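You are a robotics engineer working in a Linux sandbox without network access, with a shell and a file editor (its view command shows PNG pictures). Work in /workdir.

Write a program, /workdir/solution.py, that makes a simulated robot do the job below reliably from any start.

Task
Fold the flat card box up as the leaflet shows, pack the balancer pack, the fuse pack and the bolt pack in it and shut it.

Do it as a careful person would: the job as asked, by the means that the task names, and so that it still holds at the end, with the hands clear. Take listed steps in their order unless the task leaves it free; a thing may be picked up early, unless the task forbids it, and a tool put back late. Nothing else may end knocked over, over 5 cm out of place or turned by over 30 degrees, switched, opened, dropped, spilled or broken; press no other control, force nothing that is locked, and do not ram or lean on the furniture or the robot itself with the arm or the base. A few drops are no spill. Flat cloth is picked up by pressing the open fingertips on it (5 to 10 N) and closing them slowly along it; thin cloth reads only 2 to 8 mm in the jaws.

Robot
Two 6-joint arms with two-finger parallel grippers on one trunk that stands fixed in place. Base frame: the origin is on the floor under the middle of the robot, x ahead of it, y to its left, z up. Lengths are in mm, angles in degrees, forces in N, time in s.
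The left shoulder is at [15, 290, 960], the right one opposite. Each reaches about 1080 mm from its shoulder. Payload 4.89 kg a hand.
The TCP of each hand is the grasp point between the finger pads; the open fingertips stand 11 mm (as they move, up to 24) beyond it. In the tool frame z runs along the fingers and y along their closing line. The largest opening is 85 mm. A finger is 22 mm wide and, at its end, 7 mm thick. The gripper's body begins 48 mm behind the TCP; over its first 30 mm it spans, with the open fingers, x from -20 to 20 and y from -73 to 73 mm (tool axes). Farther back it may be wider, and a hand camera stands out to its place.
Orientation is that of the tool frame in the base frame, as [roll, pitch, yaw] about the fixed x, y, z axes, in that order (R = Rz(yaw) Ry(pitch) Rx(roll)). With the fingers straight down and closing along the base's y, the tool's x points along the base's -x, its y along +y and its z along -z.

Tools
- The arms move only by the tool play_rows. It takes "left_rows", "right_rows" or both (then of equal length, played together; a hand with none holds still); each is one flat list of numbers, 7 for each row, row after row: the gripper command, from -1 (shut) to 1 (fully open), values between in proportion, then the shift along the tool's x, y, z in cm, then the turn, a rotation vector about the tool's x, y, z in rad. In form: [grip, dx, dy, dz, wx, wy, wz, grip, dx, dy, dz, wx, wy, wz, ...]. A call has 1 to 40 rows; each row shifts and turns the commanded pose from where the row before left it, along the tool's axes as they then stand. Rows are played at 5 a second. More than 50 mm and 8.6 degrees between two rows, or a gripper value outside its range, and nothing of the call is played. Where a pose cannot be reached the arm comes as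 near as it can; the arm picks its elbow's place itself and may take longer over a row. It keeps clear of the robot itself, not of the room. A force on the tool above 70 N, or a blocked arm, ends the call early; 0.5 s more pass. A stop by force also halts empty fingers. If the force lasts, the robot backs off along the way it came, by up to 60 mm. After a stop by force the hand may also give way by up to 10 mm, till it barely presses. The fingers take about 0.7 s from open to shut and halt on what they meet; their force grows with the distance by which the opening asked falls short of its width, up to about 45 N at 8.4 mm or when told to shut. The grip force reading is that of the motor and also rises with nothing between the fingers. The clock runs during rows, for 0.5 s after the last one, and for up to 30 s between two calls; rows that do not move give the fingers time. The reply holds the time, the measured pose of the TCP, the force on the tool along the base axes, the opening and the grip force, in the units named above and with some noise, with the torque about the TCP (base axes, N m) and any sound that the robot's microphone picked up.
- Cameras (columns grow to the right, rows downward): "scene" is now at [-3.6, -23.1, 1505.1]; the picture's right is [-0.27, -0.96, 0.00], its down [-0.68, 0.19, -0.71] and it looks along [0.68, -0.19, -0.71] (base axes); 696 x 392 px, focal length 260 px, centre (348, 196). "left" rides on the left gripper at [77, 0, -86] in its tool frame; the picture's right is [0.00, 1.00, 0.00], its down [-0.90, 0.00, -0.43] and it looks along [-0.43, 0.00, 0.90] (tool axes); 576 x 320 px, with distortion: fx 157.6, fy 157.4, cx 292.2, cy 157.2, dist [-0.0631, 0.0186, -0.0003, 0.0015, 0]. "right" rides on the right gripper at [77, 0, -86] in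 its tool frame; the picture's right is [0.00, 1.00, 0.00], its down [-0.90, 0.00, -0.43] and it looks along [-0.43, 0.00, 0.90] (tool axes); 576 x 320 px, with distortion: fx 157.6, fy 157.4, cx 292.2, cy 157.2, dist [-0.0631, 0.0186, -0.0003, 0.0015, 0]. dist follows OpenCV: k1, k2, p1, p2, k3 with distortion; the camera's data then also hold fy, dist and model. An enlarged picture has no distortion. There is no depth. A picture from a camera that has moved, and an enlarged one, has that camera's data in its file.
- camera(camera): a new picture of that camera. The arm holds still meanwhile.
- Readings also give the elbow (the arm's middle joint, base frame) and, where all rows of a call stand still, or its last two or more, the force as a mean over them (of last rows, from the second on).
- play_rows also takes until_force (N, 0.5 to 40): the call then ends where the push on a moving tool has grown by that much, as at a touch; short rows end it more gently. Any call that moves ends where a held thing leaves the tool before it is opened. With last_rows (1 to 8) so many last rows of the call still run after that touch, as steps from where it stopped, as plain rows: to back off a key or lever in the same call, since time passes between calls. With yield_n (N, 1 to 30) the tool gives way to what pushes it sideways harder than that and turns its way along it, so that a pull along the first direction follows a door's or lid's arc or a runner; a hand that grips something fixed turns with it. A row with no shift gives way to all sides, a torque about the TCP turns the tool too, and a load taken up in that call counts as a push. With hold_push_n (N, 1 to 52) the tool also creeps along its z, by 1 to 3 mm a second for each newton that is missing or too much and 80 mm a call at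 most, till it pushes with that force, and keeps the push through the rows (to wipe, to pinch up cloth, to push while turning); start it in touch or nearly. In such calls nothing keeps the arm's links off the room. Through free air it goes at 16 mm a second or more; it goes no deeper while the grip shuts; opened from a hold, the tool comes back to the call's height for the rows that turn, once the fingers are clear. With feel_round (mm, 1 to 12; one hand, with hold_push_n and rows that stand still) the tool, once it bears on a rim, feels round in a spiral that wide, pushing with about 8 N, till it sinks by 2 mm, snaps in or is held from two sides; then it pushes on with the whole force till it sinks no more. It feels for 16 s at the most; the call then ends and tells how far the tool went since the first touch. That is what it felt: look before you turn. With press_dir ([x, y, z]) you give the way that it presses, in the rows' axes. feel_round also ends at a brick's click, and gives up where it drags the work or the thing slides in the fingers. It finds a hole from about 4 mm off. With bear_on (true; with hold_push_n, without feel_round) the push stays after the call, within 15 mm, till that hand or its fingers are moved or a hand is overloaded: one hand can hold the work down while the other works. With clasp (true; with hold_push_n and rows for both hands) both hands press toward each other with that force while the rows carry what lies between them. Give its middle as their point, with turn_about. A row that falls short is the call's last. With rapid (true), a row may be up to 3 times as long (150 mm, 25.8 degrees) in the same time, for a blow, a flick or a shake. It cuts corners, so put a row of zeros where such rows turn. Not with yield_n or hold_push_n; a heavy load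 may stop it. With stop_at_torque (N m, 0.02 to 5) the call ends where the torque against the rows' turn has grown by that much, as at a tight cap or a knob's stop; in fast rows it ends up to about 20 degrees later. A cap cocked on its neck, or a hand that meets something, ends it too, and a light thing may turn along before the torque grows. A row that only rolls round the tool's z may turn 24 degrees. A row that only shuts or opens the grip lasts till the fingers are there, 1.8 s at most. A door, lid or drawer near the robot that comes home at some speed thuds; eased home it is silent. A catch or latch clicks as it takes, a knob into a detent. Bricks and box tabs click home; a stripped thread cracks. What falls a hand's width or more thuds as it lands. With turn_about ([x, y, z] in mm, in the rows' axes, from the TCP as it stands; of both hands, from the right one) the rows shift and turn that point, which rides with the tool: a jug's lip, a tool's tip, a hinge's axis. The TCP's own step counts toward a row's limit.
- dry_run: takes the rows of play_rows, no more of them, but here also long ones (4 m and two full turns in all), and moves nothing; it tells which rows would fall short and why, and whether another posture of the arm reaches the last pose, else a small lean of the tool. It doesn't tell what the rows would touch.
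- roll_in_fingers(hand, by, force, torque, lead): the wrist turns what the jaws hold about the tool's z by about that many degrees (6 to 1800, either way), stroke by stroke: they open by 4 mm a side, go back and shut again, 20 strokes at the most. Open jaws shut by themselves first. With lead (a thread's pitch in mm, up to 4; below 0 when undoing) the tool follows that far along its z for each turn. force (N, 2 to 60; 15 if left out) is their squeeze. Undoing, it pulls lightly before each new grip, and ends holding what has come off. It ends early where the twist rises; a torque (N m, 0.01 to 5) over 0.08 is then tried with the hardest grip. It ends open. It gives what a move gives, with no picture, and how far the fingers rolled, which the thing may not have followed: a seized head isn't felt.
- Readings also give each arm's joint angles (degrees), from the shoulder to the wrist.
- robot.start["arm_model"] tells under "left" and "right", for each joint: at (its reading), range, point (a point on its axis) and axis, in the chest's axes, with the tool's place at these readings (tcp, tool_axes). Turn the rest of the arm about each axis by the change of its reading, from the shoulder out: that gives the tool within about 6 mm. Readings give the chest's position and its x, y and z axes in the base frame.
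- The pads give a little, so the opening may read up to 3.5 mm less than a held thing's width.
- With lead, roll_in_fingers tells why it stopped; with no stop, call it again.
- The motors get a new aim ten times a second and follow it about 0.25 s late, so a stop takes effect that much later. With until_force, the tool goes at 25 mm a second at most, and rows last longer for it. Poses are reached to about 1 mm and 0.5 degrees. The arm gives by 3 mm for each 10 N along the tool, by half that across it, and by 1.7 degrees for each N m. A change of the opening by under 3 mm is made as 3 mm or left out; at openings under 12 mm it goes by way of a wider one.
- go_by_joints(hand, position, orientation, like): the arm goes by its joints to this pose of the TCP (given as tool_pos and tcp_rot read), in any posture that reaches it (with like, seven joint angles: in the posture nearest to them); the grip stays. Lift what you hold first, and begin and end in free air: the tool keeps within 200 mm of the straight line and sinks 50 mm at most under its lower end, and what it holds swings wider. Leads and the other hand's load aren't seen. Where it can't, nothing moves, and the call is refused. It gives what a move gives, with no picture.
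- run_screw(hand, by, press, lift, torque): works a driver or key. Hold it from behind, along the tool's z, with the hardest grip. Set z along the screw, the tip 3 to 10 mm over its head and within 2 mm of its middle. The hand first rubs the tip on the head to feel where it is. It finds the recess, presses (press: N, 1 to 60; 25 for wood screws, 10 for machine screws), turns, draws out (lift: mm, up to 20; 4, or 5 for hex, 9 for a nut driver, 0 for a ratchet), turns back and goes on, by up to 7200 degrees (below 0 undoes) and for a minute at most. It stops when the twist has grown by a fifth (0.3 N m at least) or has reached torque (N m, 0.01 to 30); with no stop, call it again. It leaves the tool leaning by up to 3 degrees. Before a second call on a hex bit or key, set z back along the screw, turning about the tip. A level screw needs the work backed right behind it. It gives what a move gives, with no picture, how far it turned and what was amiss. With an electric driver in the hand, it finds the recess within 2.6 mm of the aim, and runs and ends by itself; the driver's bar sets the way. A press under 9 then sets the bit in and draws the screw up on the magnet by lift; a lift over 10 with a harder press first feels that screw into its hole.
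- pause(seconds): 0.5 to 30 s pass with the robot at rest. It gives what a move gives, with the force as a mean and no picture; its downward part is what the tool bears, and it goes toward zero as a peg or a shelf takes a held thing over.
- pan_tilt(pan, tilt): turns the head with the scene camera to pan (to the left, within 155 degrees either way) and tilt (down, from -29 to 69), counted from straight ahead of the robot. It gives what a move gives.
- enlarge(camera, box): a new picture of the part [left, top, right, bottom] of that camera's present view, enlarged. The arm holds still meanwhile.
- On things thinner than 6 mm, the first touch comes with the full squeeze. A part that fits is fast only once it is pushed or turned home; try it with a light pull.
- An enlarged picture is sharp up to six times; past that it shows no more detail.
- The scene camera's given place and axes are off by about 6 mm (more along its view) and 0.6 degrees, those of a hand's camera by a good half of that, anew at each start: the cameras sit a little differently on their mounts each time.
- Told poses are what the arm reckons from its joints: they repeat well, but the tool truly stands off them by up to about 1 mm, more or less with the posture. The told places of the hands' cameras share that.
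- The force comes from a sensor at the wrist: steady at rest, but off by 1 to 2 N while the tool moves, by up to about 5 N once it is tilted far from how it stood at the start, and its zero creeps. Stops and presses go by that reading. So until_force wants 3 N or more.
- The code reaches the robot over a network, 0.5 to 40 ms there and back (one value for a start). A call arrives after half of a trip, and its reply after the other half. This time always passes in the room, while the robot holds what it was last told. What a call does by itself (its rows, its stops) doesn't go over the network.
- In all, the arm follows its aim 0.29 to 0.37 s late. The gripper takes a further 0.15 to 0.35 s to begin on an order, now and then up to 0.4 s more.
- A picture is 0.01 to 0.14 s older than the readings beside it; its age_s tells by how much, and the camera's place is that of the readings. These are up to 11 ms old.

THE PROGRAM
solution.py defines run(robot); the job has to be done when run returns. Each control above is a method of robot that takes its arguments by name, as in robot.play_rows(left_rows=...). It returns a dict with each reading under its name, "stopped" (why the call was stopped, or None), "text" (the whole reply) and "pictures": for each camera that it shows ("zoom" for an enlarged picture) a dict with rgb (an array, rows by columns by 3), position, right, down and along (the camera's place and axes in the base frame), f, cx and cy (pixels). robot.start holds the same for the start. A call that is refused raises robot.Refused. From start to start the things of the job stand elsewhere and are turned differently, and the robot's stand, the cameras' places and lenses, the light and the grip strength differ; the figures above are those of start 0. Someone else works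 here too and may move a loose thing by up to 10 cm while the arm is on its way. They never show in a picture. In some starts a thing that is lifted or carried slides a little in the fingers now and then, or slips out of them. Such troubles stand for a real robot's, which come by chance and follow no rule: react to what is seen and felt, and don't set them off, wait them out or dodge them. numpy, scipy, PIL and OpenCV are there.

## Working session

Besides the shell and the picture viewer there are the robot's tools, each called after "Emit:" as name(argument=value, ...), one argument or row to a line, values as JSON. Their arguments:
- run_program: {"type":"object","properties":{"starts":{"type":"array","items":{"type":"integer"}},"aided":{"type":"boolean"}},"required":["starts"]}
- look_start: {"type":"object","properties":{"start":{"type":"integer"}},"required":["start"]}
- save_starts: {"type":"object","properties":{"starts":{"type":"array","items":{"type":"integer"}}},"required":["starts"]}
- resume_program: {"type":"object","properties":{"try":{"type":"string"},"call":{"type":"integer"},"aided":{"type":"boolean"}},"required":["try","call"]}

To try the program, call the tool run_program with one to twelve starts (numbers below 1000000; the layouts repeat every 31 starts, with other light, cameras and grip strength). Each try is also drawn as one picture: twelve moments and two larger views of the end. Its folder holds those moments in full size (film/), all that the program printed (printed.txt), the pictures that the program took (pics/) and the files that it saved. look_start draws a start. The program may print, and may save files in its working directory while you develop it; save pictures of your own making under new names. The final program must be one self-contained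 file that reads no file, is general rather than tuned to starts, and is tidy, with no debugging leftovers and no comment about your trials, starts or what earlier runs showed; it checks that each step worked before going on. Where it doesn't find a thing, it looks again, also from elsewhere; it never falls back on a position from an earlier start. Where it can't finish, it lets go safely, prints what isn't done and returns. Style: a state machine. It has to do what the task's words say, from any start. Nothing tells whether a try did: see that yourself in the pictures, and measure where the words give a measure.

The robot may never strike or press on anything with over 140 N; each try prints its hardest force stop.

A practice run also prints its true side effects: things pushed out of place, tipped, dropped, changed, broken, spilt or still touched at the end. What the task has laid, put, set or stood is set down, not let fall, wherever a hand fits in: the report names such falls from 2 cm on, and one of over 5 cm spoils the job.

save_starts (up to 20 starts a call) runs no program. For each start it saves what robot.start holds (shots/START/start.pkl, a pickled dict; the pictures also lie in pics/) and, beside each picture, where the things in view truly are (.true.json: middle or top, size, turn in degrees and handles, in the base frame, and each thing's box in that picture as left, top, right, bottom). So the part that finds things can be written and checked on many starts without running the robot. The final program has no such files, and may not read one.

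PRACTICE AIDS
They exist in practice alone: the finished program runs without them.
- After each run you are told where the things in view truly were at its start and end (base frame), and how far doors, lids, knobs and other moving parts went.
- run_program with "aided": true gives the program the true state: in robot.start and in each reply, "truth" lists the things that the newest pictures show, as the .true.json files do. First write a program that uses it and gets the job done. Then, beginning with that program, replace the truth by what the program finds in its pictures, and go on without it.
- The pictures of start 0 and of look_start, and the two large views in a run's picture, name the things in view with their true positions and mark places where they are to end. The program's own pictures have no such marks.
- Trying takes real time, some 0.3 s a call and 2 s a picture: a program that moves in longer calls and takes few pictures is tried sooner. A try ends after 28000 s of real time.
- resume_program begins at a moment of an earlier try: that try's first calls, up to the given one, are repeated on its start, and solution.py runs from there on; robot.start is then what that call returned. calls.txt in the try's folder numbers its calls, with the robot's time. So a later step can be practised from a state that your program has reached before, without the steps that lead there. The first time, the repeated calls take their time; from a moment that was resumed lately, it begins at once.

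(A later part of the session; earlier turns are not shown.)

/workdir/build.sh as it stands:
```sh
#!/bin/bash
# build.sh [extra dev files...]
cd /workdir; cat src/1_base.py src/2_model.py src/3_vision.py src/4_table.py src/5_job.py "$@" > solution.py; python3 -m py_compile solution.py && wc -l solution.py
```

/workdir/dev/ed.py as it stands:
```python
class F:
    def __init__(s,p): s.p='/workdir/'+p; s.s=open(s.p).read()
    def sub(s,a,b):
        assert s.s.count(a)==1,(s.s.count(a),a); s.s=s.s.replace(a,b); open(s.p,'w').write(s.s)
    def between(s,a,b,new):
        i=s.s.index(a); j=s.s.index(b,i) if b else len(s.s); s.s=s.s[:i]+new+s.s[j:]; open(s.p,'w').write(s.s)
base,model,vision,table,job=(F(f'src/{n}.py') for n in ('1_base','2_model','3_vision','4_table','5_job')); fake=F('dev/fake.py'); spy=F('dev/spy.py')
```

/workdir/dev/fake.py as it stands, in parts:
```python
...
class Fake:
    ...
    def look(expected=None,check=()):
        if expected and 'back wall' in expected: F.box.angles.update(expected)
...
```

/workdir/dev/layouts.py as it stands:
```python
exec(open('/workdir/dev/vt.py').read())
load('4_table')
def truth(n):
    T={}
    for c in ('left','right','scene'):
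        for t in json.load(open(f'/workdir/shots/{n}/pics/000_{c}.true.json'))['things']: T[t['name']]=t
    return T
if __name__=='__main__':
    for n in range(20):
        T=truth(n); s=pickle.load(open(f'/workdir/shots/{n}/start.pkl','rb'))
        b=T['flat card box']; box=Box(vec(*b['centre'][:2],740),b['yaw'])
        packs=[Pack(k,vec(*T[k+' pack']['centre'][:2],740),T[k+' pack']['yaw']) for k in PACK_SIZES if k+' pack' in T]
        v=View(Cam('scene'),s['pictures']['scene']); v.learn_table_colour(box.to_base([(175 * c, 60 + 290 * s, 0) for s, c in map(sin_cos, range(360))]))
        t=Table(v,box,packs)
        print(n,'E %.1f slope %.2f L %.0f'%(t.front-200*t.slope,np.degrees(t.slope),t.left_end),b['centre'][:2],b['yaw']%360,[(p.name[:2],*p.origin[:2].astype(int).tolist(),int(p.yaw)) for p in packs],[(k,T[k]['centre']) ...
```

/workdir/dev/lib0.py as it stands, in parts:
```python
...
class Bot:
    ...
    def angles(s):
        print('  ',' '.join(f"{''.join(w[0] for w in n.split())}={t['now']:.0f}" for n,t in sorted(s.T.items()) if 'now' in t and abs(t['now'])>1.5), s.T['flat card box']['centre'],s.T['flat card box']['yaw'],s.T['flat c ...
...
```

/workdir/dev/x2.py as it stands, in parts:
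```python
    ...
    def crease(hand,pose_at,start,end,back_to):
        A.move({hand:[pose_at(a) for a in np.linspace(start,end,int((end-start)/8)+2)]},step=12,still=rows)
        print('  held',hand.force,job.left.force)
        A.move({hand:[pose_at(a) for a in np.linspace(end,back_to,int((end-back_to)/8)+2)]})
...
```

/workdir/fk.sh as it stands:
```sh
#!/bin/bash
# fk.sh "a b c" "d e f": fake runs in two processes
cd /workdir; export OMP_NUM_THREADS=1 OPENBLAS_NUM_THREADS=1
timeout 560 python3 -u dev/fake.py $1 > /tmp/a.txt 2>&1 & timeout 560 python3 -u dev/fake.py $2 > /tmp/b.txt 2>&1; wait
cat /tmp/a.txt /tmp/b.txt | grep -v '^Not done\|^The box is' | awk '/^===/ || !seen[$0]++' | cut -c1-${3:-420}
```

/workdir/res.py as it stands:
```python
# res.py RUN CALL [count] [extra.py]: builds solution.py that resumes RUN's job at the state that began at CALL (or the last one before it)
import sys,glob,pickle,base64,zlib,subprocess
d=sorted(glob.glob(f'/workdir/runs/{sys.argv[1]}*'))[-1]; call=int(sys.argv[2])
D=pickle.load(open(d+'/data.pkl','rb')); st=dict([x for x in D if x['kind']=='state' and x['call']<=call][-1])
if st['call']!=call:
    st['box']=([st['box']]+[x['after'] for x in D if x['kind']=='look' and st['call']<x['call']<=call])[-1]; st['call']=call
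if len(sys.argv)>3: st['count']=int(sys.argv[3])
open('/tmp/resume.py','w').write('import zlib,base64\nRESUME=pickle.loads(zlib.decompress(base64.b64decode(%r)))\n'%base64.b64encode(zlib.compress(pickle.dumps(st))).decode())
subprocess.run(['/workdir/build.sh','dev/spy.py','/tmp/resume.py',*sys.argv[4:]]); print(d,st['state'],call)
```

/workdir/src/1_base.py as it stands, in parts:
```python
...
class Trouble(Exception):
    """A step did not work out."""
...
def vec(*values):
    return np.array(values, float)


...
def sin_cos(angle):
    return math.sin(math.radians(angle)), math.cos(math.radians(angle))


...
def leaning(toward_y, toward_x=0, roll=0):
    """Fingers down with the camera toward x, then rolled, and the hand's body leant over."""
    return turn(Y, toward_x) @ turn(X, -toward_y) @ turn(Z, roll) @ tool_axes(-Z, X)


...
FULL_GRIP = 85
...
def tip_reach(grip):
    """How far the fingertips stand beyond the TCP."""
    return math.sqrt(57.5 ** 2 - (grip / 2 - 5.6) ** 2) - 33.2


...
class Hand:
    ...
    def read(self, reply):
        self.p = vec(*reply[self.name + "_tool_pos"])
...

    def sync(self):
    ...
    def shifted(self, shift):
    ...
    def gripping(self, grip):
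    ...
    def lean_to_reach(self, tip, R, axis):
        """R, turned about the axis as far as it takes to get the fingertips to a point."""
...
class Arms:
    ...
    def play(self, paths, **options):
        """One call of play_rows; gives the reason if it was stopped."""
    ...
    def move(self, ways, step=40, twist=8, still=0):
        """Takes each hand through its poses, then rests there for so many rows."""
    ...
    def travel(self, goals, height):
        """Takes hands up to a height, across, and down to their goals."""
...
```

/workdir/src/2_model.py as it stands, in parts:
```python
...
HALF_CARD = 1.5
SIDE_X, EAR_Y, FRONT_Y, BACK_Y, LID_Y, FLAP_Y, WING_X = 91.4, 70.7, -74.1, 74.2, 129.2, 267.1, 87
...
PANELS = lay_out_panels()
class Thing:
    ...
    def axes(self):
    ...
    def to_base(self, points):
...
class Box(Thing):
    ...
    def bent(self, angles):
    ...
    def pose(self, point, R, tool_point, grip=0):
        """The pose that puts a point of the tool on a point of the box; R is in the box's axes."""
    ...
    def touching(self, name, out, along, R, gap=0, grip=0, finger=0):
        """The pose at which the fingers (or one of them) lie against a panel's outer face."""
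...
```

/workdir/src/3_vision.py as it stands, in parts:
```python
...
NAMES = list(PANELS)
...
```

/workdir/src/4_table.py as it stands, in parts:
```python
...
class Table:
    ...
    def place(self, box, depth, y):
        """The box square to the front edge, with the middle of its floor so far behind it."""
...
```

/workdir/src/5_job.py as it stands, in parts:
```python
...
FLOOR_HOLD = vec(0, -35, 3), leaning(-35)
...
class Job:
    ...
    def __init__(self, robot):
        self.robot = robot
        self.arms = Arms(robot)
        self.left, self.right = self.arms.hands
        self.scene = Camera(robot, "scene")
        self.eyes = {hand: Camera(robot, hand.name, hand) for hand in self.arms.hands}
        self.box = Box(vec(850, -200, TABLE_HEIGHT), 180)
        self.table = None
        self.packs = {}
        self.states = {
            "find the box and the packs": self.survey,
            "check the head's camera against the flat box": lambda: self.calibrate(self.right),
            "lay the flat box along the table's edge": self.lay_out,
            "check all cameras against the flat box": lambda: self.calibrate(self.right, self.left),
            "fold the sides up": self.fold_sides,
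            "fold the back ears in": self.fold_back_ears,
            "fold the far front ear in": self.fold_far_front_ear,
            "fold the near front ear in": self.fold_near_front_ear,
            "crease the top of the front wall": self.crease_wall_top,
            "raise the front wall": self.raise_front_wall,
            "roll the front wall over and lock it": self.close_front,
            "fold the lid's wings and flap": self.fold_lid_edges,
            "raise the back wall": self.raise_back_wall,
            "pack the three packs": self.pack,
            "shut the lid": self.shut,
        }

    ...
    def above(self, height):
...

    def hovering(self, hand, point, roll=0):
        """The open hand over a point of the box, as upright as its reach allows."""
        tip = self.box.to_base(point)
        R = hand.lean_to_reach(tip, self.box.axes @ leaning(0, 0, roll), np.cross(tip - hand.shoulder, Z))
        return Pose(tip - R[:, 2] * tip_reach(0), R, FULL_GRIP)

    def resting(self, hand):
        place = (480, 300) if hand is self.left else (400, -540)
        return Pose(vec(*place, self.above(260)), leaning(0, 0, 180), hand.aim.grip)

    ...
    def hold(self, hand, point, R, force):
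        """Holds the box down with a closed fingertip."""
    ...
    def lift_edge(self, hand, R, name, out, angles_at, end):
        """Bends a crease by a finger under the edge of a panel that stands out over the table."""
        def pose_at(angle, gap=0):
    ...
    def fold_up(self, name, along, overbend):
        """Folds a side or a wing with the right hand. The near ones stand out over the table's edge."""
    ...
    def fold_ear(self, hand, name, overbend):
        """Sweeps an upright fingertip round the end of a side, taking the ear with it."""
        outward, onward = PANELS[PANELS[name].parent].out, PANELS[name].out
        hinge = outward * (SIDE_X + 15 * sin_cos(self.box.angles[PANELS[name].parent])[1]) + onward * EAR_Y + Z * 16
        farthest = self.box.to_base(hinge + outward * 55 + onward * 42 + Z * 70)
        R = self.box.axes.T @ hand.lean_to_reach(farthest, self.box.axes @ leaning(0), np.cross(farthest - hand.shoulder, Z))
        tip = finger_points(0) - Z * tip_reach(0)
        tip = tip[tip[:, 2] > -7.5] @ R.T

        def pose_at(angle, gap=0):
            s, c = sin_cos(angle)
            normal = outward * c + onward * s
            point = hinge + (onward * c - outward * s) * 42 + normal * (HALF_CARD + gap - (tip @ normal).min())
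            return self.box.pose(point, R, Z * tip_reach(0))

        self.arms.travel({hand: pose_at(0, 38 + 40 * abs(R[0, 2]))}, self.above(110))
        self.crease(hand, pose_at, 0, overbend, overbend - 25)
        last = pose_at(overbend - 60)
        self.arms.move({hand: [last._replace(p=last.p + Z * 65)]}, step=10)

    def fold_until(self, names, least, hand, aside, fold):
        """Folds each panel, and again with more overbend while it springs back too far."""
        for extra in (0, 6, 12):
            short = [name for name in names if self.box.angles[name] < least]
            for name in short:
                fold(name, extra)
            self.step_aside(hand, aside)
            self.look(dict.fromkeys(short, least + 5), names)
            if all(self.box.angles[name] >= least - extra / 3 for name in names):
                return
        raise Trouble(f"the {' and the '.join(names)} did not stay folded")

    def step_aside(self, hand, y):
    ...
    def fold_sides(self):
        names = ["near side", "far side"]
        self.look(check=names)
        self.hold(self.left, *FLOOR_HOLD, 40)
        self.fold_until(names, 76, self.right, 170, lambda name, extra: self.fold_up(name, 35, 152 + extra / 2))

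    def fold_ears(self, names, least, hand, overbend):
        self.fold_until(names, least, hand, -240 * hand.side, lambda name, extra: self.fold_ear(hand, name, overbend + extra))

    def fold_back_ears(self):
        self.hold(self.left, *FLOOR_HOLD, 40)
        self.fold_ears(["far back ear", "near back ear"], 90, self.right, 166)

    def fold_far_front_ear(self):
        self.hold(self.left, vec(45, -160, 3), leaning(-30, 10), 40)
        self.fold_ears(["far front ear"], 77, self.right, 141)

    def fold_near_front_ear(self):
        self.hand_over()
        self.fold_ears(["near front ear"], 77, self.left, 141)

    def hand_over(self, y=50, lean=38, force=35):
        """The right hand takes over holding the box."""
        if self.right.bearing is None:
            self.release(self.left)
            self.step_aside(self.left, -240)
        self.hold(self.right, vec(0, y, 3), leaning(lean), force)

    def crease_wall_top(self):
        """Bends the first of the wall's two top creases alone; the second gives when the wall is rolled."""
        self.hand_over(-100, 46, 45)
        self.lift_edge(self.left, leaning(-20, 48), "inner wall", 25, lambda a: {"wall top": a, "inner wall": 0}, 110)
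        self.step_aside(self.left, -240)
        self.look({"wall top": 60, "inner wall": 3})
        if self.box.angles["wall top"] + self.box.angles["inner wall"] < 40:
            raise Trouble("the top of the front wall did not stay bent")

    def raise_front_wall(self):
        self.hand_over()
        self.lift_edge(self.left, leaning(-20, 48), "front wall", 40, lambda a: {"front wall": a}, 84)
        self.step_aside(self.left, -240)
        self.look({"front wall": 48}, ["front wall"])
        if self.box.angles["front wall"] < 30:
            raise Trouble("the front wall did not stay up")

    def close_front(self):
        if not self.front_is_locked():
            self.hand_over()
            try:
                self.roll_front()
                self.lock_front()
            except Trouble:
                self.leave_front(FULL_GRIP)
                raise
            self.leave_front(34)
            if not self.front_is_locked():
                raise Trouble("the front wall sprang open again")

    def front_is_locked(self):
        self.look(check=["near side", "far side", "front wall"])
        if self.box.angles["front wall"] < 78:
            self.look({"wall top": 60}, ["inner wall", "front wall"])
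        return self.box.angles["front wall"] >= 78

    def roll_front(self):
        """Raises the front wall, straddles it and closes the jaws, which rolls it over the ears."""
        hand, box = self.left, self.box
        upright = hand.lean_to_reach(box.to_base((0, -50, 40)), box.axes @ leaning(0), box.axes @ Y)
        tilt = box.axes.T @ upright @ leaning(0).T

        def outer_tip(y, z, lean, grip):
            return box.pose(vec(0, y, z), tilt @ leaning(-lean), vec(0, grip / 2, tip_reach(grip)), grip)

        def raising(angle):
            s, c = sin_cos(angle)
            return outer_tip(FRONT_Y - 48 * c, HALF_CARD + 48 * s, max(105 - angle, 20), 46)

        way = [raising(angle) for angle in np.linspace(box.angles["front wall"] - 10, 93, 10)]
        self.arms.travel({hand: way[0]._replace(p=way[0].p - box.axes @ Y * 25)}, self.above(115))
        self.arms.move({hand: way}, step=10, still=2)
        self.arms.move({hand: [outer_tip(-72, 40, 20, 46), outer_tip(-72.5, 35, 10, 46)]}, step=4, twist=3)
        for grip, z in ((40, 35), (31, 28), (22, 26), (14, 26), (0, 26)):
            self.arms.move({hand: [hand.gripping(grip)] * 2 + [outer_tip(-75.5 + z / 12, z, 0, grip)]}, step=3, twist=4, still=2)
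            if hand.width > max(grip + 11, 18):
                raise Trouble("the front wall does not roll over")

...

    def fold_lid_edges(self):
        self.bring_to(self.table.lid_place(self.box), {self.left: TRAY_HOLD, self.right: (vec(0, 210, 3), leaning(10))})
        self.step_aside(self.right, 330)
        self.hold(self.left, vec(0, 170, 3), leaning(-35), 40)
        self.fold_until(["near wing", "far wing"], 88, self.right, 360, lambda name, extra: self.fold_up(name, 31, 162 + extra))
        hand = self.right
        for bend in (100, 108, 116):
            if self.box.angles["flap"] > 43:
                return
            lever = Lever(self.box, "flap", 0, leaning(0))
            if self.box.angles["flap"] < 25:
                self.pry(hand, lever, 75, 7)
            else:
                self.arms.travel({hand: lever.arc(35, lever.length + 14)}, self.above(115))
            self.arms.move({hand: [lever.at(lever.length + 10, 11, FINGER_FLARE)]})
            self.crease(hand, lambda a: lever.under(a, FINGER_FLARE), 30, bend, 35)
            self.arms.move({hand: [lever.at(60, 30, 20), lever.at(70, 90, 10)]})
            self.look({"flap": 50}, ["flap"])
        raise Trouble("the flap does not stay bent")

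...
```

```bash
cd /workdir
python3 - <<'E'
exec(open('dev/ed.py').read())
job.sub('''        self.arms.travel({hand: pose_at(0, 38 + 40 * abs(R[0, 2]))}, self.above(110))
        self.crease(hand, pose_at, 0, overbend, overbend - 25)''','''        angle = self.box.angles[name] - 5
        self.arms.travel({hand: pose_at(angle, 22 + 40 * abs(R[0, 2]))}, self.above(110))
        self.crease(hand, pose_at, angle, overbend, overbend - 25)''')
job.sub('''        farthest = self.box.to_base(hinge + outward * 55 + onward * 42 + Z * 70)
        R = self.box.axes.T @ hand.lean_to_reach(farthest, self.box.axes @ leaning(0), np.cross(farthest - hand.shoulder, Z))
''','''        R = self.upright(hand, hinge + outward * 62 + onward * 42 + Z * 70)
''')
job.between('''    def hovering(self''','''    def resting''','''    def upright(self, hand, point, roll=0):
        """The hand's orientation, in the box's axes, as upright as its reach allows at a point of the box."""
        tip = self.box.to_base(point)
        return self.box.axes.T @ hand.lean_to_reach(tip, self.box.axes @ leaning(0, 0, roll), np.cross(tip - hand.shoulder, Z))

    def hovering(self, hand, point, roll=0):
        return self.box.pose(point, self.upright(hand, point, roll), Z * tip_reach(0), FULL_GRIP)

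''')
job.sub('''            self.look(dict.fromkeys(short, least + 5), names)
''','''            ears = [name for name in NAMES if PANELS[name].parent in short]
            self.look({**dict.fromkeys(short, least + 5), **dict.fromkeys(ears, -20)}, names)
''')
job.sub('''self.fold_until(names, 76, self.right, 170, lambda name, extra: self.fold_up(name, 35, 152 + extra / 2))''',
        '''self.fold_until(names, 84, self.right, 190, lambda name, extra: self.fold_up(name, 35, 167 + extra / 2))''')
job.between('''    def fold_far_front_ear''','''    def hand_over''','''    def fold_far_front_ear(self):
        self.hold(self.left, vec(45, -160, 3), leaning(-30, 10), 40)
        self.fold_front_ear(self.right, "far")

    def fold_near_front_ear(self):
        self.hand_over()
        self.fold_front_ear(self.left, "near")

    def fold_front_ear(self, hand, where):
        """Folding the ear tips its side out, so the side is stood up again."""
        side = f"{where} side"

        def fold(name, extra):
            self.fold_ear(hand, name, 143 + extra)
            R = self.upright(hand, PANELS[side].out * 125 + vec(0, -45, 90))
            start, end, off = (self.box.bent({side: angle}).touching(side, 46, -45, R) for angle in (66, 96, 76))
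            self.arms.travel({hand: start}, self.above(110))
            self.arms.move({hand: [end, end, end, off, off._replace(p=off.p + Z * 24)]}, step=6)

        self.fold_until([f"{where} front ear"], 77, hand, -240 * hand.side, fold)

''')
job.between('''    def fold_ears(self''','''    def fold_far_front_ear''','''    def fold_back_ears(self):
        self.hold(self.left, *FLOOR_HOLD, 40)
        self.fold_until(["far back ear", "near back ear"], 90, self.right, 240,
                        lambda name, extra: self.fold_ear(self.right, name, 166 + extra))

''')
job.between('''    def crease_wall_top''','''    def raise_front_wall''','''    def crease_inner_wall(self):
        """Bends the outer of the wall's two top creases alone; the other gives when the wall is rolled."""
        for y, bend, least in ((-134, 60, 15), (-86, 146, 65)):
            if self.box.angles["inner wall"] < least:
                self.hand_over(y, 44, 45)
                self.lift_edge(self.left, leaning(-20, 48), "inner wall", 38, lambda a: {"inner wall": a}, bend)
                self.step_aside(self.left, -240)
                self.look({"inner wall": least + 15, "front wall": 1}, ["inner wall"])
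            if self.box.angles["inner wall"] < least:
                raise Trouble("the inner wall did not stay bent")

''')
job.sub('''"crease the top of the front wall": self.crease_wall_top''','''"crease the top of the front wall": self.crease_inner_wall''')
job.sub('''            self.look({"wall top": 60}, ["inner wall", "front wall"])''','''            self.look({"inner wall": 85}, ["wall top", "front wall"])''')
job.between('''        for grip, z in ((40, 35)''','''            if hand.width > max''','''        for grip, y, z, lean in ((40, -73, 35, 8), (31, -73.5, 27, 8), (22, -74, 20, 7), (16, -75, 15, 5), (9, -75.5, 15, 0)):
            squeeze = grip if lean else 0
            way = [hand.gripping(squeeze)] * 2 + [outer_tip(y, z, lean, grip)._replace(grip=squeeze)]
            self.arms.move({hand: way}, step=3, twist=3, still=2 if lean else 6)
''')
job.sub('''            if hand.width > max(grip + 11, 18):''','''            if hand.width > grip + 11:''')
E
grep -n "wall top\|inner wall" dev/fake.py; sed -n 1,200p dev/fake.py | cut -c1-220
```

```text
# kinematic stand-in: python3 dev/fake.py START...   (reach, hand-hand, hand-table, wall checks; crude renderer; scripted physics)
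exec(open('/workdir/dev/layouts.py').read().split("if __name__")[0]); load('5_job')
from scipy.spatial import cKDTree
import re,inspect,traceback,os; os.makedirs('/tmp/f%s'%sys.argv[1],exist_ok=True); os.chdir('/tmp/f%s'%sys.argv[1]); exec(open('/workdir/dev/spy.py').read())
EL={0:(560,100),1:(660,50),2:(560,100),3:(660,0),4:(610,100),5:(660,100),6:(660,50),7:(560,100),8:(710,0),9:(610,100),10:(660,100),11:(660,50),12:(610,50),13:(660,0),14:(560,50),15:(610,0),16:(610,100),17:(610,50),18:(61
class Refused(Exception): pass
class Fake:
    Refused=Refused
    def __init__(s,n):
        T=truth(n); s.start=pickle.load(open(f'/workdir/shots/{n}/start.pkl','rb')); s.E,s.L=EL[n]; s.lx,s.ly={14:(938,-282),16:(1002,-200),0:(950,-170),9:(975,-175),12:(998,-200),1:(1058,-245),2:(925,-190),10:(1058,-131
        b=T['flat card box']; s.box=Box(vec(*b['centre'][:2],740),b['yaw']%360)
        s.packs={k:Pack(k,vec(*T[k+' pack']['centre'][:2],740),T[k+' pack']['yaw']) for k in PACK_SIZES}
        s.h={k:[Hand(k,s.start).p,Hand(k,s.start).R,85.,np.zeros(3),None] for k in('left','right')}
        s.mount={k:{q:s.h[k][1].T@(vec(*s.start['pictures'][k][q])-s.h[k][0]*(q=='position')) for q in('position','right','down','along')} for k in s.h}
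        s.t=0; s.notes={}; s.calls=0; s.pics=0; s.trace=[]
    def where(s): return '/'.join(f.function for f in inspect.stack(0)[::-1] if f.function in vars(Job) and f.function!='run')
    def note(s,k,v,w):
        if (w,k) not in s.notes or abs(v)>abs(s.notes[w,k]): s.notes[w,k]=v
    def reply(s,**k):
        r=dict(stopped=None,text='',pictures={})
        for n,(p,R,w,F,_) in s.h.items():
            r[n+'_tool_pos']=list(p); r[n+'_tcp_rot']=list(Rotation.from_matrix(R).as_euler('xyz',degrees=True)); r[n+'_ft_force']=list(F); r[n+'_gripper_width']=w
        return {**r,**k}
    def play_rows(s,left_rows=None,right_rows=None,until_force=None,hold_push_n=None,**k):
        rows={n:np.reshape(r,(-1,7)) for n,r in(('left',left_rows),('right',right_rows)) if r}; N={len(r) for r in rows.values()}
        assert len(N)==1 and 1<=max(N)<=40; s.calls+=1; assert s.calls<400; s.t+=.5; w=s.where()
        for i in range(max(N)):
            s.t+=.2; P={}
            for n,r in rows.items():
                h=s.h[n]; assert np.linalg.norm(r[i,1:4])<=5 and np.degrees(np.linalg.norm(r[i,4:]))<=8.6 and abs(r[i,0])<=1,r[i]
                h[0]=h[0]+h[1]@r[i,1:4]*10; h[1]=h[1]@Rotation.from_rotvec(r[i,4:]).as_matrix(); g=(r[i,0]+1)*42.5; h[3]=Z*(hold_push_n or 0)
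                if h[4] and g>h[4][3]: h[4]=None
                for q in s.packs.values():
                    if not h[4] and 'pick_up' in w and np.linalg.norm(q.origin+Z*9-h[0]-h[1][:,2]*20)<20:
                        wd=np.ptp(q.corners()@h[1][:,1])
                        if g<wd: h[4]=(q,h[1].T@(q.origin-h[0]),h[1].T@q.axes,wd)
                h[2]=h[4][3]-.5 if h[4] else g
                if h[4]: q=h[4][0]; q.origin=h[0]+h[1]@h[4][1]; A=h[1]@h[4][2]; q.yaw=np.degrees(np.arctan2(A[1,0],A[0,0]))
                st,ro=Hand(n,s.start).posture(h[0],h[1])
                if st>811: s.note(n+' stretch',st,w)
                if h[0][2]<800 and n=='right' and h[0][0]<345+4*np.degrees(np.arctan2(h[1][0,2],-h[1][2,2])): s.note('too near',h[0][0],w)
                if abs(ro)>170: s.note(n+' roll',ro,w)
            for n,h in s.h.items():
                P[n]=h[0]+hand_points(h[2])@h[1].T
                if n not in rows: continue
                body=P[n][hand_points(h[2])[:,2]<-30]; over=body[body[:,0]>s.E-2]
                if len(over) and over[:,2].min()<748: s.note(n+' table',748-over[:,2].min(),w)
                if 'lift_edge' in w or 'fold_up/crease' in w:
                    c=np.maximum(s.E-P[n][:,0],P[n][:,2]-740).min()
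                    if c<6: s.note(n+' edge',6-c,w)
                c=s.box.clearance(body)
                if c<3: s.note(n+' box',3-c,w)
                Q=P[n]; c=np.maximum(s.lx+(Q[:,2]-740)*.44-Q[:,0],np.maximum(Q[:,1]-s.ly,s.ly-420-Q[:,1])).min()
                if c<15: s.note(n+' leaflet',15-c,w)
                c=np.maximum(np.maximum(s.L+25-Q[:,1],Q[:,2]-783),abs(Q[:,0]-s.E-230)-100).min()
                if c<5: s.note(n+' shirt',5-c,w)
                for q in s.packs.values():
                    c=(np.abs(q.to_own(Q)-Z*9)-vec(*q.size)/2).max(1).min()
                    if c<3 and 'carry' not in w: s.note(n+' '+q.name,3-c,w)
                y=(h[0]-242*h[1][:,2])[1]
                if y<s.L-970+250: s.note(n+' wall',s.L-720-y,w)
            d=cKDTree(P['left']).query(P['right'],distance_upper_bound=30)[0].min()
            if d<20: s.note('hands',20-d,w)
            s.trace.append((w,{n:(h[0],h[1],h[2]) for n,h in s.h.items()},s.box.bent({})))
            if until_force:
                n=list(rows)[0]; h=s.h[n]; low=P[n][P[n][:,2].argmin()]
                if h[4]: low=h[4][0].origin.copy()
                floor=743 if Box(s.box.origin,s.box.yaw).clearance(vec(*low[:2],741.5)[None])<0 else 740
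                if low[2]<floor-.8:
                    if h[4]: h[4][0].origin[2]=floor
                    h[0]=h[0]+Z*(floor-.8-low[2]); return s.reply(stopped='touch')
        return s.reply(heard='click, click' if w.endswith('lock_front') and s.h['right'][0][2]<805 else '')
    def shot(s,camera,box=None):
        p=dict(s.start['pictures'][camera]); H,W=p['rgb'].shape[:2]; s.pics+=1
        if camera in s.h: p.update({q:s.h[camera][1]@v+s.h[camera][0]*(q=='position') for q,v in s.mount[camera].items()})
        if box:
            k=min(W/(box[2]-box[0]),H/(box[3]-box[1])); p['f']*=k; p['cx']=(p['cx']-(box[0]+box[2])/2)*k+W/2; p['cy']=(p['cy']-(box[1]+box[3])/2)*k+H/2
        im=np.full((H,W,3),(40,18,8),np.uint8); p['rgb']=im; v=View(Cam(camera),p)
        def poly(P,col,line=False,hull=False):
            P=np.array(P,float); d=(P-v.position)@v.axes[:,2]-15; Q=[]
            for i in range(len(P)):
                j=(i+1)%len(P)
                if d[i]>0: Q.append(P[i])
                if d[i]*d[j]<0: Q.append(P[i]+(P[j]-P[i])*d[i]/(d[i]-d[j]))
            if len(Q)<3: return
            uv=np.rint(v.project(np.array(Q))*16).astype(np.int32)
            if hull: uv=cv2.convexHull(uv)
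            cv2.fillPoly(im,[uv],col,cv2.LINE_AA,4)
            if line: cv2.polylines(im,[uv],True,tuple(.7*c for c in col),1,cv2.LINE_AA,4)
        E,L=s.E,s.L; rect=lambda a,b,c,d,z=740:[(a,c,z),(b,c,z),(b,d,z),(a,d,z)]
        poly(rect(E,E+550,L-870,L),(120,135,148)); poly(rect(E,E+550,L+3,L+900),(190,185,175)); poly(rect(E+130,E+330,L+25,L+200,783),(170,60,55))
        poly(rect(s.lx,s.lx+150,s.ly-420,s.ly),(70,55,40)); poly([(s.lx,s.ly,740),(s.lx,s.ly-420,740),(s.lx+122,s.ly-420,1010),(s.lx+122,s.ly,1010)],(180,172,165))
        faces=[(S,tuple(vec(160,125,88)*(.75+.25*abs(R[2,2]))),True,False) for S,(R,_) in zip(s.box.shapes(),s.box.frames().values())]
        faces+=[(q.corners(),dict(balancer=(30,70,160),fuse=(200,160,30),bolt=(200,195,185))[q.name],False,True) for q in s.packs.values()]
        for f in sorted(faces,key=lambda f:(f[0][:,2].max()>745,-np.linalg.norm(f[0].mean(0)-v.position))): poly(*f)
        return p
    def camera(s,camera): return s.reply(pictures={camera:s.shot(camera)})
    def enlarge(s,camera,box): return s.reply(pictures={'zoom':s.shot(camera,box)})
    def pan_tilt(s,pan,tilt): return s.reply()
def script(job,F):
    def hook(name,after,before=None):
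        f=getattr(job,name)
        def g(*a,**k):
            if before: before(*a)
            r=f(*a,**k); after(*a); return r
        setattr(job,name,g)
    A=lambda **k: F.box.angles.update({n.replace('_',' '):v for n,v in k.items()})
    def slide(goal,*a): F.box=F.box.placed(F.box.origin+.93*(goal.origin-job.box.origin)*vec(1,1,0),F.box.yaw+.9*wrap(goal.yaw-job.box.yaw))
    hook('slide',slide)
    hook('fold_up',lambda n,*a:F.box.angles.update({n:82 if 'side' in n else 91}))
    hook('fold_ear',lambda h,n,*a:F.box.angles.update({n:95 if 'back' in n else 84}))
    hook('pry',lambda h,l,*a:A(flap=50) if l.out[1]>.5 else 0)
    hook('lift_edge',lambda h,R,n,o,at,e:F.box.angles.update(at(.58*e)))
    hook('roll_front',lambda:A(front_wall=90,wall_top=90,inner_wall=90,near_side=89,far_side=89,near_front_ear=90,far_front_ear=90))
    def look(expected=None,check=()):
        if expected and 'back wall' in expected: F.box.angles.update(expected)
    hook('look',lambda *a:0,look)
    hook('tuck_flap',lambda:A(lid=77,flap=90))
if __name__=='__main__':
    for n in map(int,sys.argv[1:]):
        F=Fake(n); S=Spy(F); job=Job(S); script(job,F); spy_on(job,S); t0=time.time()
        print('=== start',n,EL[n])
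        try: job.run()
        except Exception: traceback.print_exc(-4)
        print('   %d s, cpu %d s;'%(F.t,time.time()-t0),' '.join(l.split()[2][:2]+re.search(r' (l|r)\w+ \(\d, (-?\d+)',l).expand(r':\1\2') for l in open('log.txt') if '  carry' in l)[:150]); by={}
        for (w,k),v in F.notes.items(): by.setdefault(w,[]).append('%s %d'%(k,round(v)))
        for w,v in by.items(): print('  ',w,':',', '.join(v))
        pickle.dump([(w,h,(b.origin,b.yaw,b.angles)) for w,h,b in F.trace],open('trace.pkl','wb'))
```

```bash
cd /workdir && python3 - <<'E'
exec(open('dev/ed.py').read())
fake.sub('''F.box.angles.update({n:82 if 'side' in n else 91}))''','''F.box.angles.update({n:88 if 'side' in n else 91,**{e:-22 for e in NAMES if PANELS[e].parent==n}}))''')
E
./fk.sh "9 0" "1" 260
```

```text
=== start 9 (610, 100)
   633 s, cpu 19 s; ba:l34 bo:l0 fu:r25 fu:l0
   fold_sides/fold_until/fold_up/crease : right edge 2
   close_front/roll_front : left box 4
   close_front/lock_front : hands 13
   close_front/leave_front : hands 5
   fold_lid_edges/bring_to/slide : left box 4
   fold_lid_edges/fold_until/fold_up/crease : right edge 5
   fold_lid_edges : right wall 4
   raise_back_wall/bring_to/slide : left box 4
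   pack/stow/carry/set_down : left box 1
   shut/tip_lid_over : right box 4
   shut/tuck_flap : left box 4
=== start 0 (560, 100)
   607 s, cpu 18 s; ba:l8 fu:r8 bo:l0
   fold_sides/fold_until/fold_up : too near 438
=== start 1 (660, 50)
   612 s, cpu 24 s; fu:r8 ba:r25 fu:r8 bo:l0
   pack/stow/carry/set_down : right box 4, left box 0
   shut/tuck_flap : left box 3
```

```bash
cd /workdir && python3 res.py 043 43 7
```

```text
1692 solution.py
/workdir/runs/043_start9 fold the sides up 43
```

Emit:
resume_program(
  try="043_start9",
  call=43,
  aided=true,
)

```text
start 9: the program ran to its end; ended at 401 s after 130 calls; force stops 0; side effects: none; picture: runs/049_start9/film.png
truly, at the start (base frame, mm): flat card box middle [741.0, -273.0, 741.0], turned -177.0 degrees; balancer pack middle [1004.0, 16.0, 749.0], turned 147.0 degrees; flat card box inside top [741.0, -275.0, 743.0], turned -177.0 degrees; fuse pack middle [975.0, -87.0, 748.0], turned -7.0 degrees; bolt pack middle [786.0, 66.0, 748.0], turned -43.0 degrees; flat card box right lid wing middle [646.0, -481.0, 741.0], turned to 0.0 degrees (shut 90.0, open 0.0); flat card box right back ear middle [628.0, -380.0, 741.0], turned to 0.0 degrees (shut 90.0, open 0.0); flat card box lid middle [753.0, -471.0, 741.0], turned to -0.0 degrees (shut 90.0, open 0.0); flat card box back wall middle [747.0, -375.0, 741.0], turned to -0.0 degrees (shut 90.0, open 0.0); flat card box lid flap middle [759.0, -563.0, 741.0], turned to 0.0 degrees (shut 90.0, open 0.0); flat card box right side middle [622.0, -280.0, 741.0], turned to -0.0 degrees (shut 90.0, open 0.0); flat card box left lid wing middle [861.0, -468.0, 741.0], turned to 0.0 degrees (shut 90.0, open 0.0); flat card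 box left back ear middle [866.0, -366.0, 741.0], turned to 0.0 degrees (shut 90.0, open 0.0); flat card box left side middle [860.0, -266.0, 741.0], turned to -0.0 degrees (shut 90.0, open 0.0); flat card box right front ear middle [616.0, -181.0, 741.0], turned to -0.0 degrees (shut 90.0, open 0.0); flat card box front wall middle [735.0, -172.0, 741.0], turned to -0.0 degrees (shut 90.0, open 0.0)
truly, at the end (base frame, mm): flat card box middle [695.0, -278.0, 742.0], turned -170.0 degrees; balancer pack middle [1004.0, 16.0, 749.0], turned 147.0 degrees; flat card box inside top [696.0, -279.0, 743.0], turned -170.0 degrees; bolt pack middle [786.0, 66.0, 748.0], turned -43.0 degrees; flat card box left back ear middle [769.0, -334.0, 770.0], turned to 95.6 degrees (shut 90.0, open 0.0); flat card box back wall middle [713.0, -378.0, 742.0], turned to 0.0 degrees (shut 90.0, open 0.0); flat card box right back ear middle [645.0, -355.0, 770.0], turned to 97.7 degrees (shut 90.0, open 0.0); flat card box lid middle [730.0, -473.0, 742.0], turned to -0.0 degrees (shut 90.0, open 0.0); flat card box left side middle [786.0, -262.0, 769.0], turned to 89.0 degrees (shut 90.0, open 0.0); flat card box wall top middle [683.0, -208.0, 797.0], turned to 84.1 degrees (shut 90.0, open 0.0); flat card box left lid wing middle [837.0, -457.0, 742.0], turned to 0.3 degrees (shut 90.0, open 0.0); flat card box front wall middle [682.0, -205.0, 769.0], turned to 89.5 degrees (shut 90.0, open 0.0); flat card box inner wall middle [684.0, -212.0, 770.0], turned to 95.1 degrees (shut 90.0, open 0.0); flat card box left front ear middle [745.0, -197.0, 770.0], turned to 89.6 degrees (shut 90.0, open 0.0); flat card box right front ear middle [621.0, -219.0, 770.0], turned to 89.6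 degrees (shut 90.0, open 0.0); flat card box right side middle [605.0, -294.0, 769.0], turned to 89.0 degrees (shut 90.0, open 0.0)
truly, parts that move: flat card box right lid wing turns from 90 (shut) to 0 (open) degrees: 0 at the start, 0 to 0.1 on the way, 0.1 at the end; flat card box right back ear turns from 90 (shut) to 0 (open) degrees: 0 at the start, -39.8 to 167 on the way, 97.7 at the end; flat card box lid turns from 90 (shut) to 0 (open) degrees: -0 at the start, -0.1 to 0.2 on the way, -0 at the end; flat card box back wall turns from 90 (shut) to 0 (open) degrees: -0 at the start, -1.2 to 0.1 on the way, 0 at the end; flat card box lid flap turns from 90 (shut) to 0 (open) degrees: 0 at the start, 0 to 0.1 on the way, 0.1 at the end; flat card box right side turns from 90 (shut) to 0 (open) degrees: -0 at the start, -0 to 150.5 on the way, 89 at the end; flat card box left lid wing turns from 90 (shut) to 0 (open) degrees: 0 at the start, 0 to 0.3 on the way, 0.3 at the end; flat card box left back ear turns from 90 (shut) to 0 (open) degrees: 0 at the start, -47.8 to 163.9 on the way, 95.6 at the end
The box is folded, packed and shut.
```

```bash
cd /workdir; d=$(ls -d runs/* | tail -1); cut -c1-190 $d/log.txt | sed 's/look \[[^]]*\] [0-9.]* /look /' | head -50; grep -E "roll_front|lock_front" $d/moves.txt | cut -c1-130 | head -24
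```

```text
46 == fold the sides up  t=0
47   look err [-0.8 -0.5] 0.6 s0.99 ns -0(0) fs -0
49   look err [-0.8 -0.5] 0.6 s0.99
67   look err [-0.3 -1.6] 0.2 s0.96 ns 86(88) fs 89(89) nbe -20(-20) nfe -21(-22) fbe -26 ffe -8(-28)
67 == fold the back ears in  t=144
79   look err [-0.3 -1. ] 0.7 s0.97 fbe 97(96) nbe 99(98) ffe -7(-28)
79 == fold the far front ear in  t=184
82   look err [-0.9 -0.6] 0.8 s0.98 ffe -7(-28)
93   look err [-1.  -1.4] 0.4 s0.99 ffe 83(83)
93 == fold the near front ear in  t=219
97   look err [-0.9 -0.6] 0.4 s0.98
108   look err [-1.1 -1.3] 0.6 s0.98 nfe 85(86)
108 == crease the top of the front wall  t=257
111   look err [-1.2 -1.4] 0.6 s0.99
120   look err [-1.2  0.1] 0.6 s0.81 iw 24(20) fw -0(-0)
123   look err [-0.7 -1. ] 0.5 s0.99
133   look err [-0.7 -0.4] 0.7 s0.89 iw 78(70) fw -1(0) wt 0(7)
133 == raise the front wall  t=312
136   look err [-0.7 -0.7] 0.7 s0.99 wt 0(7) iw 78(70)
145   look err [-0.9 -1.1] 0.9 s0.99 fw 45(45) wt 0(7)
145 == roll the front wall over and lock it  t=339
146   look err [-1.1 -1.1] 1.0 s0.99 ns 87(88) fs 85(86) fw 45(45) wt 0(7)
147   look err [-1.1 -1.1] 1.0 s0.99 iw 70(70) wt 5(7) fw 45(45)
165    heard click, click close_front/lock_front
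165    STOP stopped in row 7 (left hand): the held thing left the tool; the commanded pose is now the measured one close_front/lock_front
173   look err [-0.7 -0.3] 0.4 s0.96 ns 89 fs 89(89) fw 89(90) wt 90(84)
173 == end t=399 cpu=11
148 close_front/roll_front/travel L* [ 677 -130  798] w45.9 F[ 1 -4 -1] R [ 685 -341  764] w0.0 F[-1 -1 36]  
149 close_front/roll_front L* [ 680 -222  818] w47.7 F[0 5 0] R [ 685 -341  764] w0.0 F[-1 -2 36]  
150 close_front/roll_front L* [ 680 -226  805] w47.1 F[0 4 4] R [ 685 -341  764] w0.0 F[-1 -2 35]  
151 close_front/roll_front L* [ 680 -224  804] w41.1 F[-1  3  5] R [ 685 -341  764] w0.0 F[ 0 -2 35]  
152 close_front/roll_front L* [ 680 -219  798] w32.7 F[-1  3  5] R [ 685 -342  764] w0.0 F[ 0 -3 35]  
153 close_front/roll_front L* [ 680 -216  794] w25.2 F[-2  2 12] R [ 685 -342  764] w0.0 F[ 0 -3 35]  
154 close_front/roll_front L* [ 680 -213  789] w18.9 F[ 0 -1 13] R [ 685 -342  764] w0.0 F[ 0 -3 34]  
155 close_front/roll_front L* [ 680 -211  785] w9.3 F[2 0 6] R [ 685 -342  764] w0.0 F[ 0 -3 35]  
156 close_front/lock_front/lift L [ 680 -211  785] w9.3 F[0 1 8] R* [ 683 -339  835] w0.0 F[ 1 -2  0]  
157 close_front/lock_front L* [ 680 -210  780] w12.0 F[0 1 2] R* [ 751 -226  826] w0.0 F[ 2 -2  0]  
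158 close_front/lock_front L* [ 680 -210  780] w10.8 F[2 2 1] R* [ 752 -228  813] w0.0 F[-3 -4 25]  
159 close_front/lock_front L* [ 680 -210  780] w10.8 F[2 2 1] R* [ 752 -228  813] w0.0 F[-3 -4 25]  
160 close_front/lock_front L* [ 680 -210  780] w10.8 F[3 1 1] R* [ 752 -230  810] w0.9 F[-4 -7 36]  
161 close_front/lock_front L* [ 680 -210  780] w10.8 F[3 2 0] R* [ 752 -230  810] w0.9 F[-4 -6 36]  
162 close_front/lock_front L* [ 679 -210  780] w11.7 F[-2  2  2] R* [ 752 -227  813] w0.0 F[ 3 -5  0]  
163 close_front/lock_front L* [ 680 -210  780] w9.6 F[-2  4  2] R* [ 752 -228  813] w0.0 F[ 3 -6  0]  
164 close_front/lock_front L* [ 679 -209  780] w11.1 F[0 1 0] R* [ 751 -226  812] w0.0 F[ 2 -3  0]  
165 close_front/lock_front L* [ 680 -209  780] w10.5 F[0 0 1] R* [ 752 -229  807] w0.0 F[ 0 -4  4] click, click stopped in row 7 (
166 close_front/lock_front L* [ 680 -210  784] w12.3 F[-1  3  0] R* [ 751 -226  796] w0.0 F[ 3 -5  1]  
167 close_front/lock_front L* [ 680 -210  784] w12.3 F[-1  2  0] R* [ 751 -226  796] w0.0 F[ 3 -5  1]  
```

```bash
cd /workdir
python3 - <<'E'
exec(open('dev/ed.py').read())
job.sub('''        angle = self.box.angles[name] - 5
''','''        angle = self.box.angles[name] - 5 if self.box.angles[name] > 20 else -25
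''')
job.between('''    def close_front(self):''','''    def front_is_locked''','''    def close_front(self):
        if self.front_is_locked():
            return
        self.hand_over()
        try:
            self.roll_front()
            self.lock_front()
        finally:
            self.leave_front()
        if not self.front_is_locked():
            raise Trouble("the front wall sprang open again")

''')
job.between('''    def roll_front(self):''','''    def fold_lid_edges''','''    def astride(self, y, z, grip, lean=0, tilt=0):
        """The left jaws across the front wall, with the outer fingertip at this place."""
        upright = self.left.lean_to_reach(self.box.to_base((0, -50, 40)), self.box.axes @ leaning(0, tilt), self.box.axes @ Y)
        R = self.box.axes.T @ upright @ leaning(0).T @ leaning(-lean)
        return self.box.pose(vec(8, y, z), R, vec(0, grip / 2, tip_reach(grip)), grip)

    def roll_front(self):
        """Raises the front wall, straddles it and closes the jaws, which rolls it over the ears."""
        def raising(angle):
            s, c = sin_cos(angle)
            return self.astride(FRONT_Y - 48 * c, HALF_CARD + 48 * s, 46, max(105 - angle, 20))

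        hand = self.left
        way = [raising(angle) for angle in np.linspace(self.box.angles["front wall"] - 10, 93, 10)]
        self.arms.travel({hand: way[0]._replace(p=way[0].p - self.box.axes @ Y * 25)}, self.above(115))
        self.arms.move({hand: way}, step=10, still=2)
        self.arms.move({hand: [self.astride(-72, 40, 46, 20), self.astride(-72.5, 35, 46, 10)]}, step=4, twist=3)
        for y, z, grip, lean in ((-73, 35, 40, 8), (-73.5, 27, 31, 8), (-74, 20, 22, 7), (-75, 15, 16, 5), (-75.5, 15, 9, 0)):
            squeeze = grip if lean else 0
            way = [hand.gripping(squeeze)] * 2 + [self.astride(y, z, grip, lean)._replace(grip=squeeze)]
            self.arms.move({hand: way}, step=3, twist=3, still=2 if lean else 6)
            if hand.width > grip + 11:
                raise Trouble("the front wall does not roll over")

    def lock_front(self):
        """Tips the hand until its palm lies on the rolled wall, and presses while the jaws work the tabs to their slots."""
        hand, clicks = self.left, self.arms.clicks
        self.arms.move({hand: [hand.gripping(13)]}, still=3)
        self.arms.move({hand: [self.astride(-76, 26, 13, tilt=42)]}, twist=5, still=1)
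        for force in (30, 40, 50):
            rows = [hand.gripping(grip) for grip in (4, 10) for _ in range(8)]
            self.arms.play({hand: rows}, hold_push_n=force, press_dir=list(map(float, -hand.aim.R[2])))
            hand.sync()
            if self.arms.clicks >= clicks + 2:
                break
        self.box.angles.update(dict.fromkeys(("front wall", "wall top", "inner wall", "near side", "far side",
                                              "near front ear", "far front ear"), 90.0))

    def leave_front(self):
        """Opens the jaws wide, so that they come free even of a wall that springs open."""
        hand = self.left
        hand.sync()
        self.arms.move({hand: [hand.shifted(Z * 10)._replace(grip=FULL_GRIP)]}, still=5)
        self.arms.move({hand: [hand.shifted(Z * 70), hand.shifted(self.box.axes @ vec(0, -110, 100))]}, step=25)
        self.step_aside(hand, -240)

''')
E
./fk.sh "9" "1" 200 | grep -E "===|front|Could|Error"; python3 res.py 049 145 1
```

```text
=== start 9 (610, 100)
   close_front/roll_front : left box 4
=== start 1 (660, 50)
1683 solution.py
/workdir/runs/049_start9 roll the front wall over and lock it 145
```

Emit:
resume_program(
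  try="049_start9",
  call=145,
  aided=true,
)

```text
start 9: the program ran to its end; ended at 460 s after 51 calls; force stops 0; side effects: spares box is still touched; picture: runs/050_start9/film.png
truly, at the start (base frame, mm): flat card box middle [741.0, -273.0, 741.0], turned -177.0 degrees; balancer pack middle [1004.0, 16.0, 749.0], turned 147.0 degrees; flat card box inside top [741.0, -275.0, 743.0], turned -177.0 degrees; fuse pack middle [975.0, -87.0, 748.0], turned -7.0 degrees; bolt pack middle [786.0, 66.0, 748.0], turned -43.0 degrees; flat card box right lid wing middle [646.0, -481.0, 741.0], turned to 0.0 degrees (shut 90.0, open 0.0); flat card box right back ear middle [628.0, -380.0, 741.0], turned to 0.0 degrees (shut 90.0, open 0.0); flat card box lid middle [753.0, -471.0, 741.0], turned to -0.0 degrees (shut 90.0, open 0.0); flat card box back wall middle [747.0, -375.0, 741.0], turned to -0.0 degrees (shut 90.0, open 0.0); flat card box lid flap middle [759.0, -563.0, 741.0], turned to 0.0 degrees (shut 90.0, open 0.0); flat card box right side middle [622.0, -280.0, 741.0], turned to -0.0 degrees (shut 90.0, open 0.0); flat card box left lid wing middle [861.0, -468.0, 741.0], turned to 0.0 degrees (shut 90.0, open 0.0); flat card box left back ear middle [866.0, -366.0, 741.0], turned to 0.0 degrees (shut 90.0, open 0.0); flat card box left side middle [860.0, -266.0, 741.0], turned to -0.0 degrees (shut 90.0, open 0.0); flat card box right front ear middle [616.0, -181.0, 741.0], turned to -0.0 degrees (shut 90.0, open 0.0); flat card box front wall middle [735.0, -172.0, 741.0], turned to -0.0 degrees (shut 90.0, open 0.0)
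truly, at the end (base frame, mm): flat card box middle [687.0, -283.0, 741.0], turned -178.0 degrees; balancer pack middle [1004.0, 16.0, 749.0], turned 147.0 degrees; flat card box inside top [687.0, -285.0, 743.0], turned -178.0 degrees; fuse pack middle [975.0, -87.0, 748.0], turned -7.0 degrees; bolt pack middle [786.0, 66.0, 748.0], turned -43.0 degrees; flat card box back wall middle [690.0, -385.0, 742.0], turned to 0.0 degrees (shut 90.0, open 0.0); flat card box left back ear middle [751.0, -349.0, 770.0], turned to 95.8 degrees (shut 90.0, open 0.0); flat card box right back ear middle [626.0, -352.0, 770.0], turned to 97.8 degrees (shut 90.0, open 0.0); flat card box left side middle [779.0, -280.0, 769.0], turned to 88.9 degrees (shut 90.0, open 0.0); flat card box right side middle [595.0, -286.0, 769.0], turned to 88.9 degrees (shut 90.0, open 0.0); flat card box inner wall middle [685.0, -216.0, 770.0], turned to 96.7 degrees (shut 90.0, open 0.0); flat card box front wall middle [684.0, -209.0, 769.0], turned to 89.5 degrees (shut 90.0, open 0.0); flat card box wall top middle [685.0, -212.0, 797.0], turned to 82.5 degrees (shut 90.0, open 0.0); flat card box lid middle [692.0, -481.0, 742.0], turned to -0.0 degrees (shut 90.0, open 0.0); flat card box right front ear middle [622.0, -214.0, 770.0], turned to 89.6 degrees (shut 90.0, open 0.0); flat card box left lid wing middle [800.0, -481.0, 742.0], turned to 0.0 degrees (shut 90.0, open 0.0)
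truly, parts that move: flat card box right lid wing turns from 90 (shut) to 0 (open) degrees: 0 at the start, 0 to 0.1 on the way, 0.1 at the end; flat card box right back ear turns from 90 (shut) to 0 (open) degrees: 0 at the start, -39.8 to 167 on the way, 97.8 at the end; flat card box lid turns from 90 (shut) to 0 (open) degrees: -0 at the start, -0.1 to 0.2 on the way, -0 at the end; flat card box back wall turns from 90 (shut) to 0 (open) degrees: -0 at the start, -0.1 to 0.1 on the way, 0 at the end; flat card box lid flap turns from 90 (shut) to 0 (open) degrees: 0 at the start, 0 to 0.1 on the way, 0.1 at the end; flat card box right side turns from 90 (shut) to 0 (open) degrees: -0 at the start, -0 to 150.5 on the way, 88.9 at the end; flat card box left lid wing turns from 90 (shut) to 0 (open) degrees: 0 at the start, 0 to 0.1 on the way, 0 at the end; flat card box left back ear turns from 90 (shut) to 0 (open) degrees: 0 at the start, -47.8 to 163.9 on the way, 95.8 at the end
Could not roll the front wall over and lock it: the left hand fell short of its goal
The box is folded, packed and shut.
```

```bash
cd /workdir; d=$(ls -d runs/* | tail -1); cut -c1-190 $d/log.txt | sed 's/look \[[^]]*\] [0-9.]* /look /' | head -20; grep -E "roll_front|lock_front|leave_front" $d/moves.txt | cut -c1-130 | sed -n 6,18p
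```

```text
148 == roll the front wall over and lock it  t=0
149   look err [-1.  -1.1] 0.9 s0.99 ns 87(88) fs 86(86) fw 46(45) wt 0(7)
150   look err [-1.  -1.1] 0.9 s0.99 iw 66(70) wt 11(7) fw 44(45)
154    STOP stopped in row 5 (left hand): the held thing left the tool; the commanded pose is now the measured one close_front/roll_front
167   TROUBLE the left hand fell short of its goal @ 
173 == roll the front wall over and lock it  t=407
174   look err [-0.5 -0.4] -0.1 s0.86 ns 88(88) fs 89 fw 45
175   look err [-0.5 -0.4] -0.1 s0.84 iw 95 wt 97 fw 44
178   look err [-0.2 -0.2] -0.2 s0.83 fw 44(52) wt 97(39) iw 95(74)
187    STOP stopped in row 7 (left hand): the held thing left the tool; the commanded pose is now the measured one close_front/roll_front
192    heard click, click close_front/lock_front
196   look err [-1.4 -0.5] 0.1 s0.96 ns 88(89) fs 89(89) fw 89(90) wt 90(82) iw 90(97)
196 == end t=460 cpu=6
156 close_front/roll_front L* [ 673 -220  796] w32.7 F[0 2 6] R [ 685 -342  764] w0.0 F[ 0 -3 35]  
157 close_front/roll_front L* [ 673 -216  793] w24.9 F[-2  2 13] R [ 685 -342  764] w0.0 F[ 1 -3 35]  
158 close_front/roll_front L* [ 673 -213  788] w18.9 F[ 0 -1 13] R [ 685 -342  764] w0.0 F[ 1 -3 35]  
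159 close_front/roll_front L* [ 673 -211  784] w9.3 F[2 1 9] R [ 685 -342  764] w0.0 F[ 0 -3 35]  
160 close_front/lock_front L* [ 673 -212  785] w13.5 F[-2 -2  2] R [ 685 -342  764] w0.0 F[ 1 -3 35]  
161 close_front/lock_front L* [ 656 -213  784] w14.1 F[ 2 -3  1] R [ 685 -342  764] w0.0 F[ 0 -2 35]  
162 close_front/lock_front L* [ 656 -213  770] w11.7 F[-2  7 30] R [ 685 -342  764] w0.0 F[ 2 -4 33]  
163 close_front/lock_front L* [ 656 -213  770] w11.1 F[-2  8 40] R [ 685 -342  764] w0.0 F[ 2 -2 35]  
164 close_front/lock_front L* [ 655 -213  770] w11.7 F[-2  8 49] R [ 685 -342  764] w0.0 F[ 3 -3 35]  
165 close_front/leave_front L* [ 656 -213  770] w85.2 F[-2  5 33] R [ 685 -342  764] w0.0 F[ 2 -3 36]  
166 close_front/leave_front L* [ 649 -105  854] w85.2 F[ 1 -1  1] R [ 686 -342  764] w0.0 F[ 0 -4 35]  
167 leave_front/step_aside/travel L* [632 -44 856] w0.0 F[ 0 -2  0] R [ 686 -342  764] w0.0 F[ 0 -4 35]  
181 close_front/roll_front/travel L* [ 671 -130  797] w45.9 F[ 1 -4 -1] R [ 687 -342  764] w0.0 F[-6  1 35]  
```

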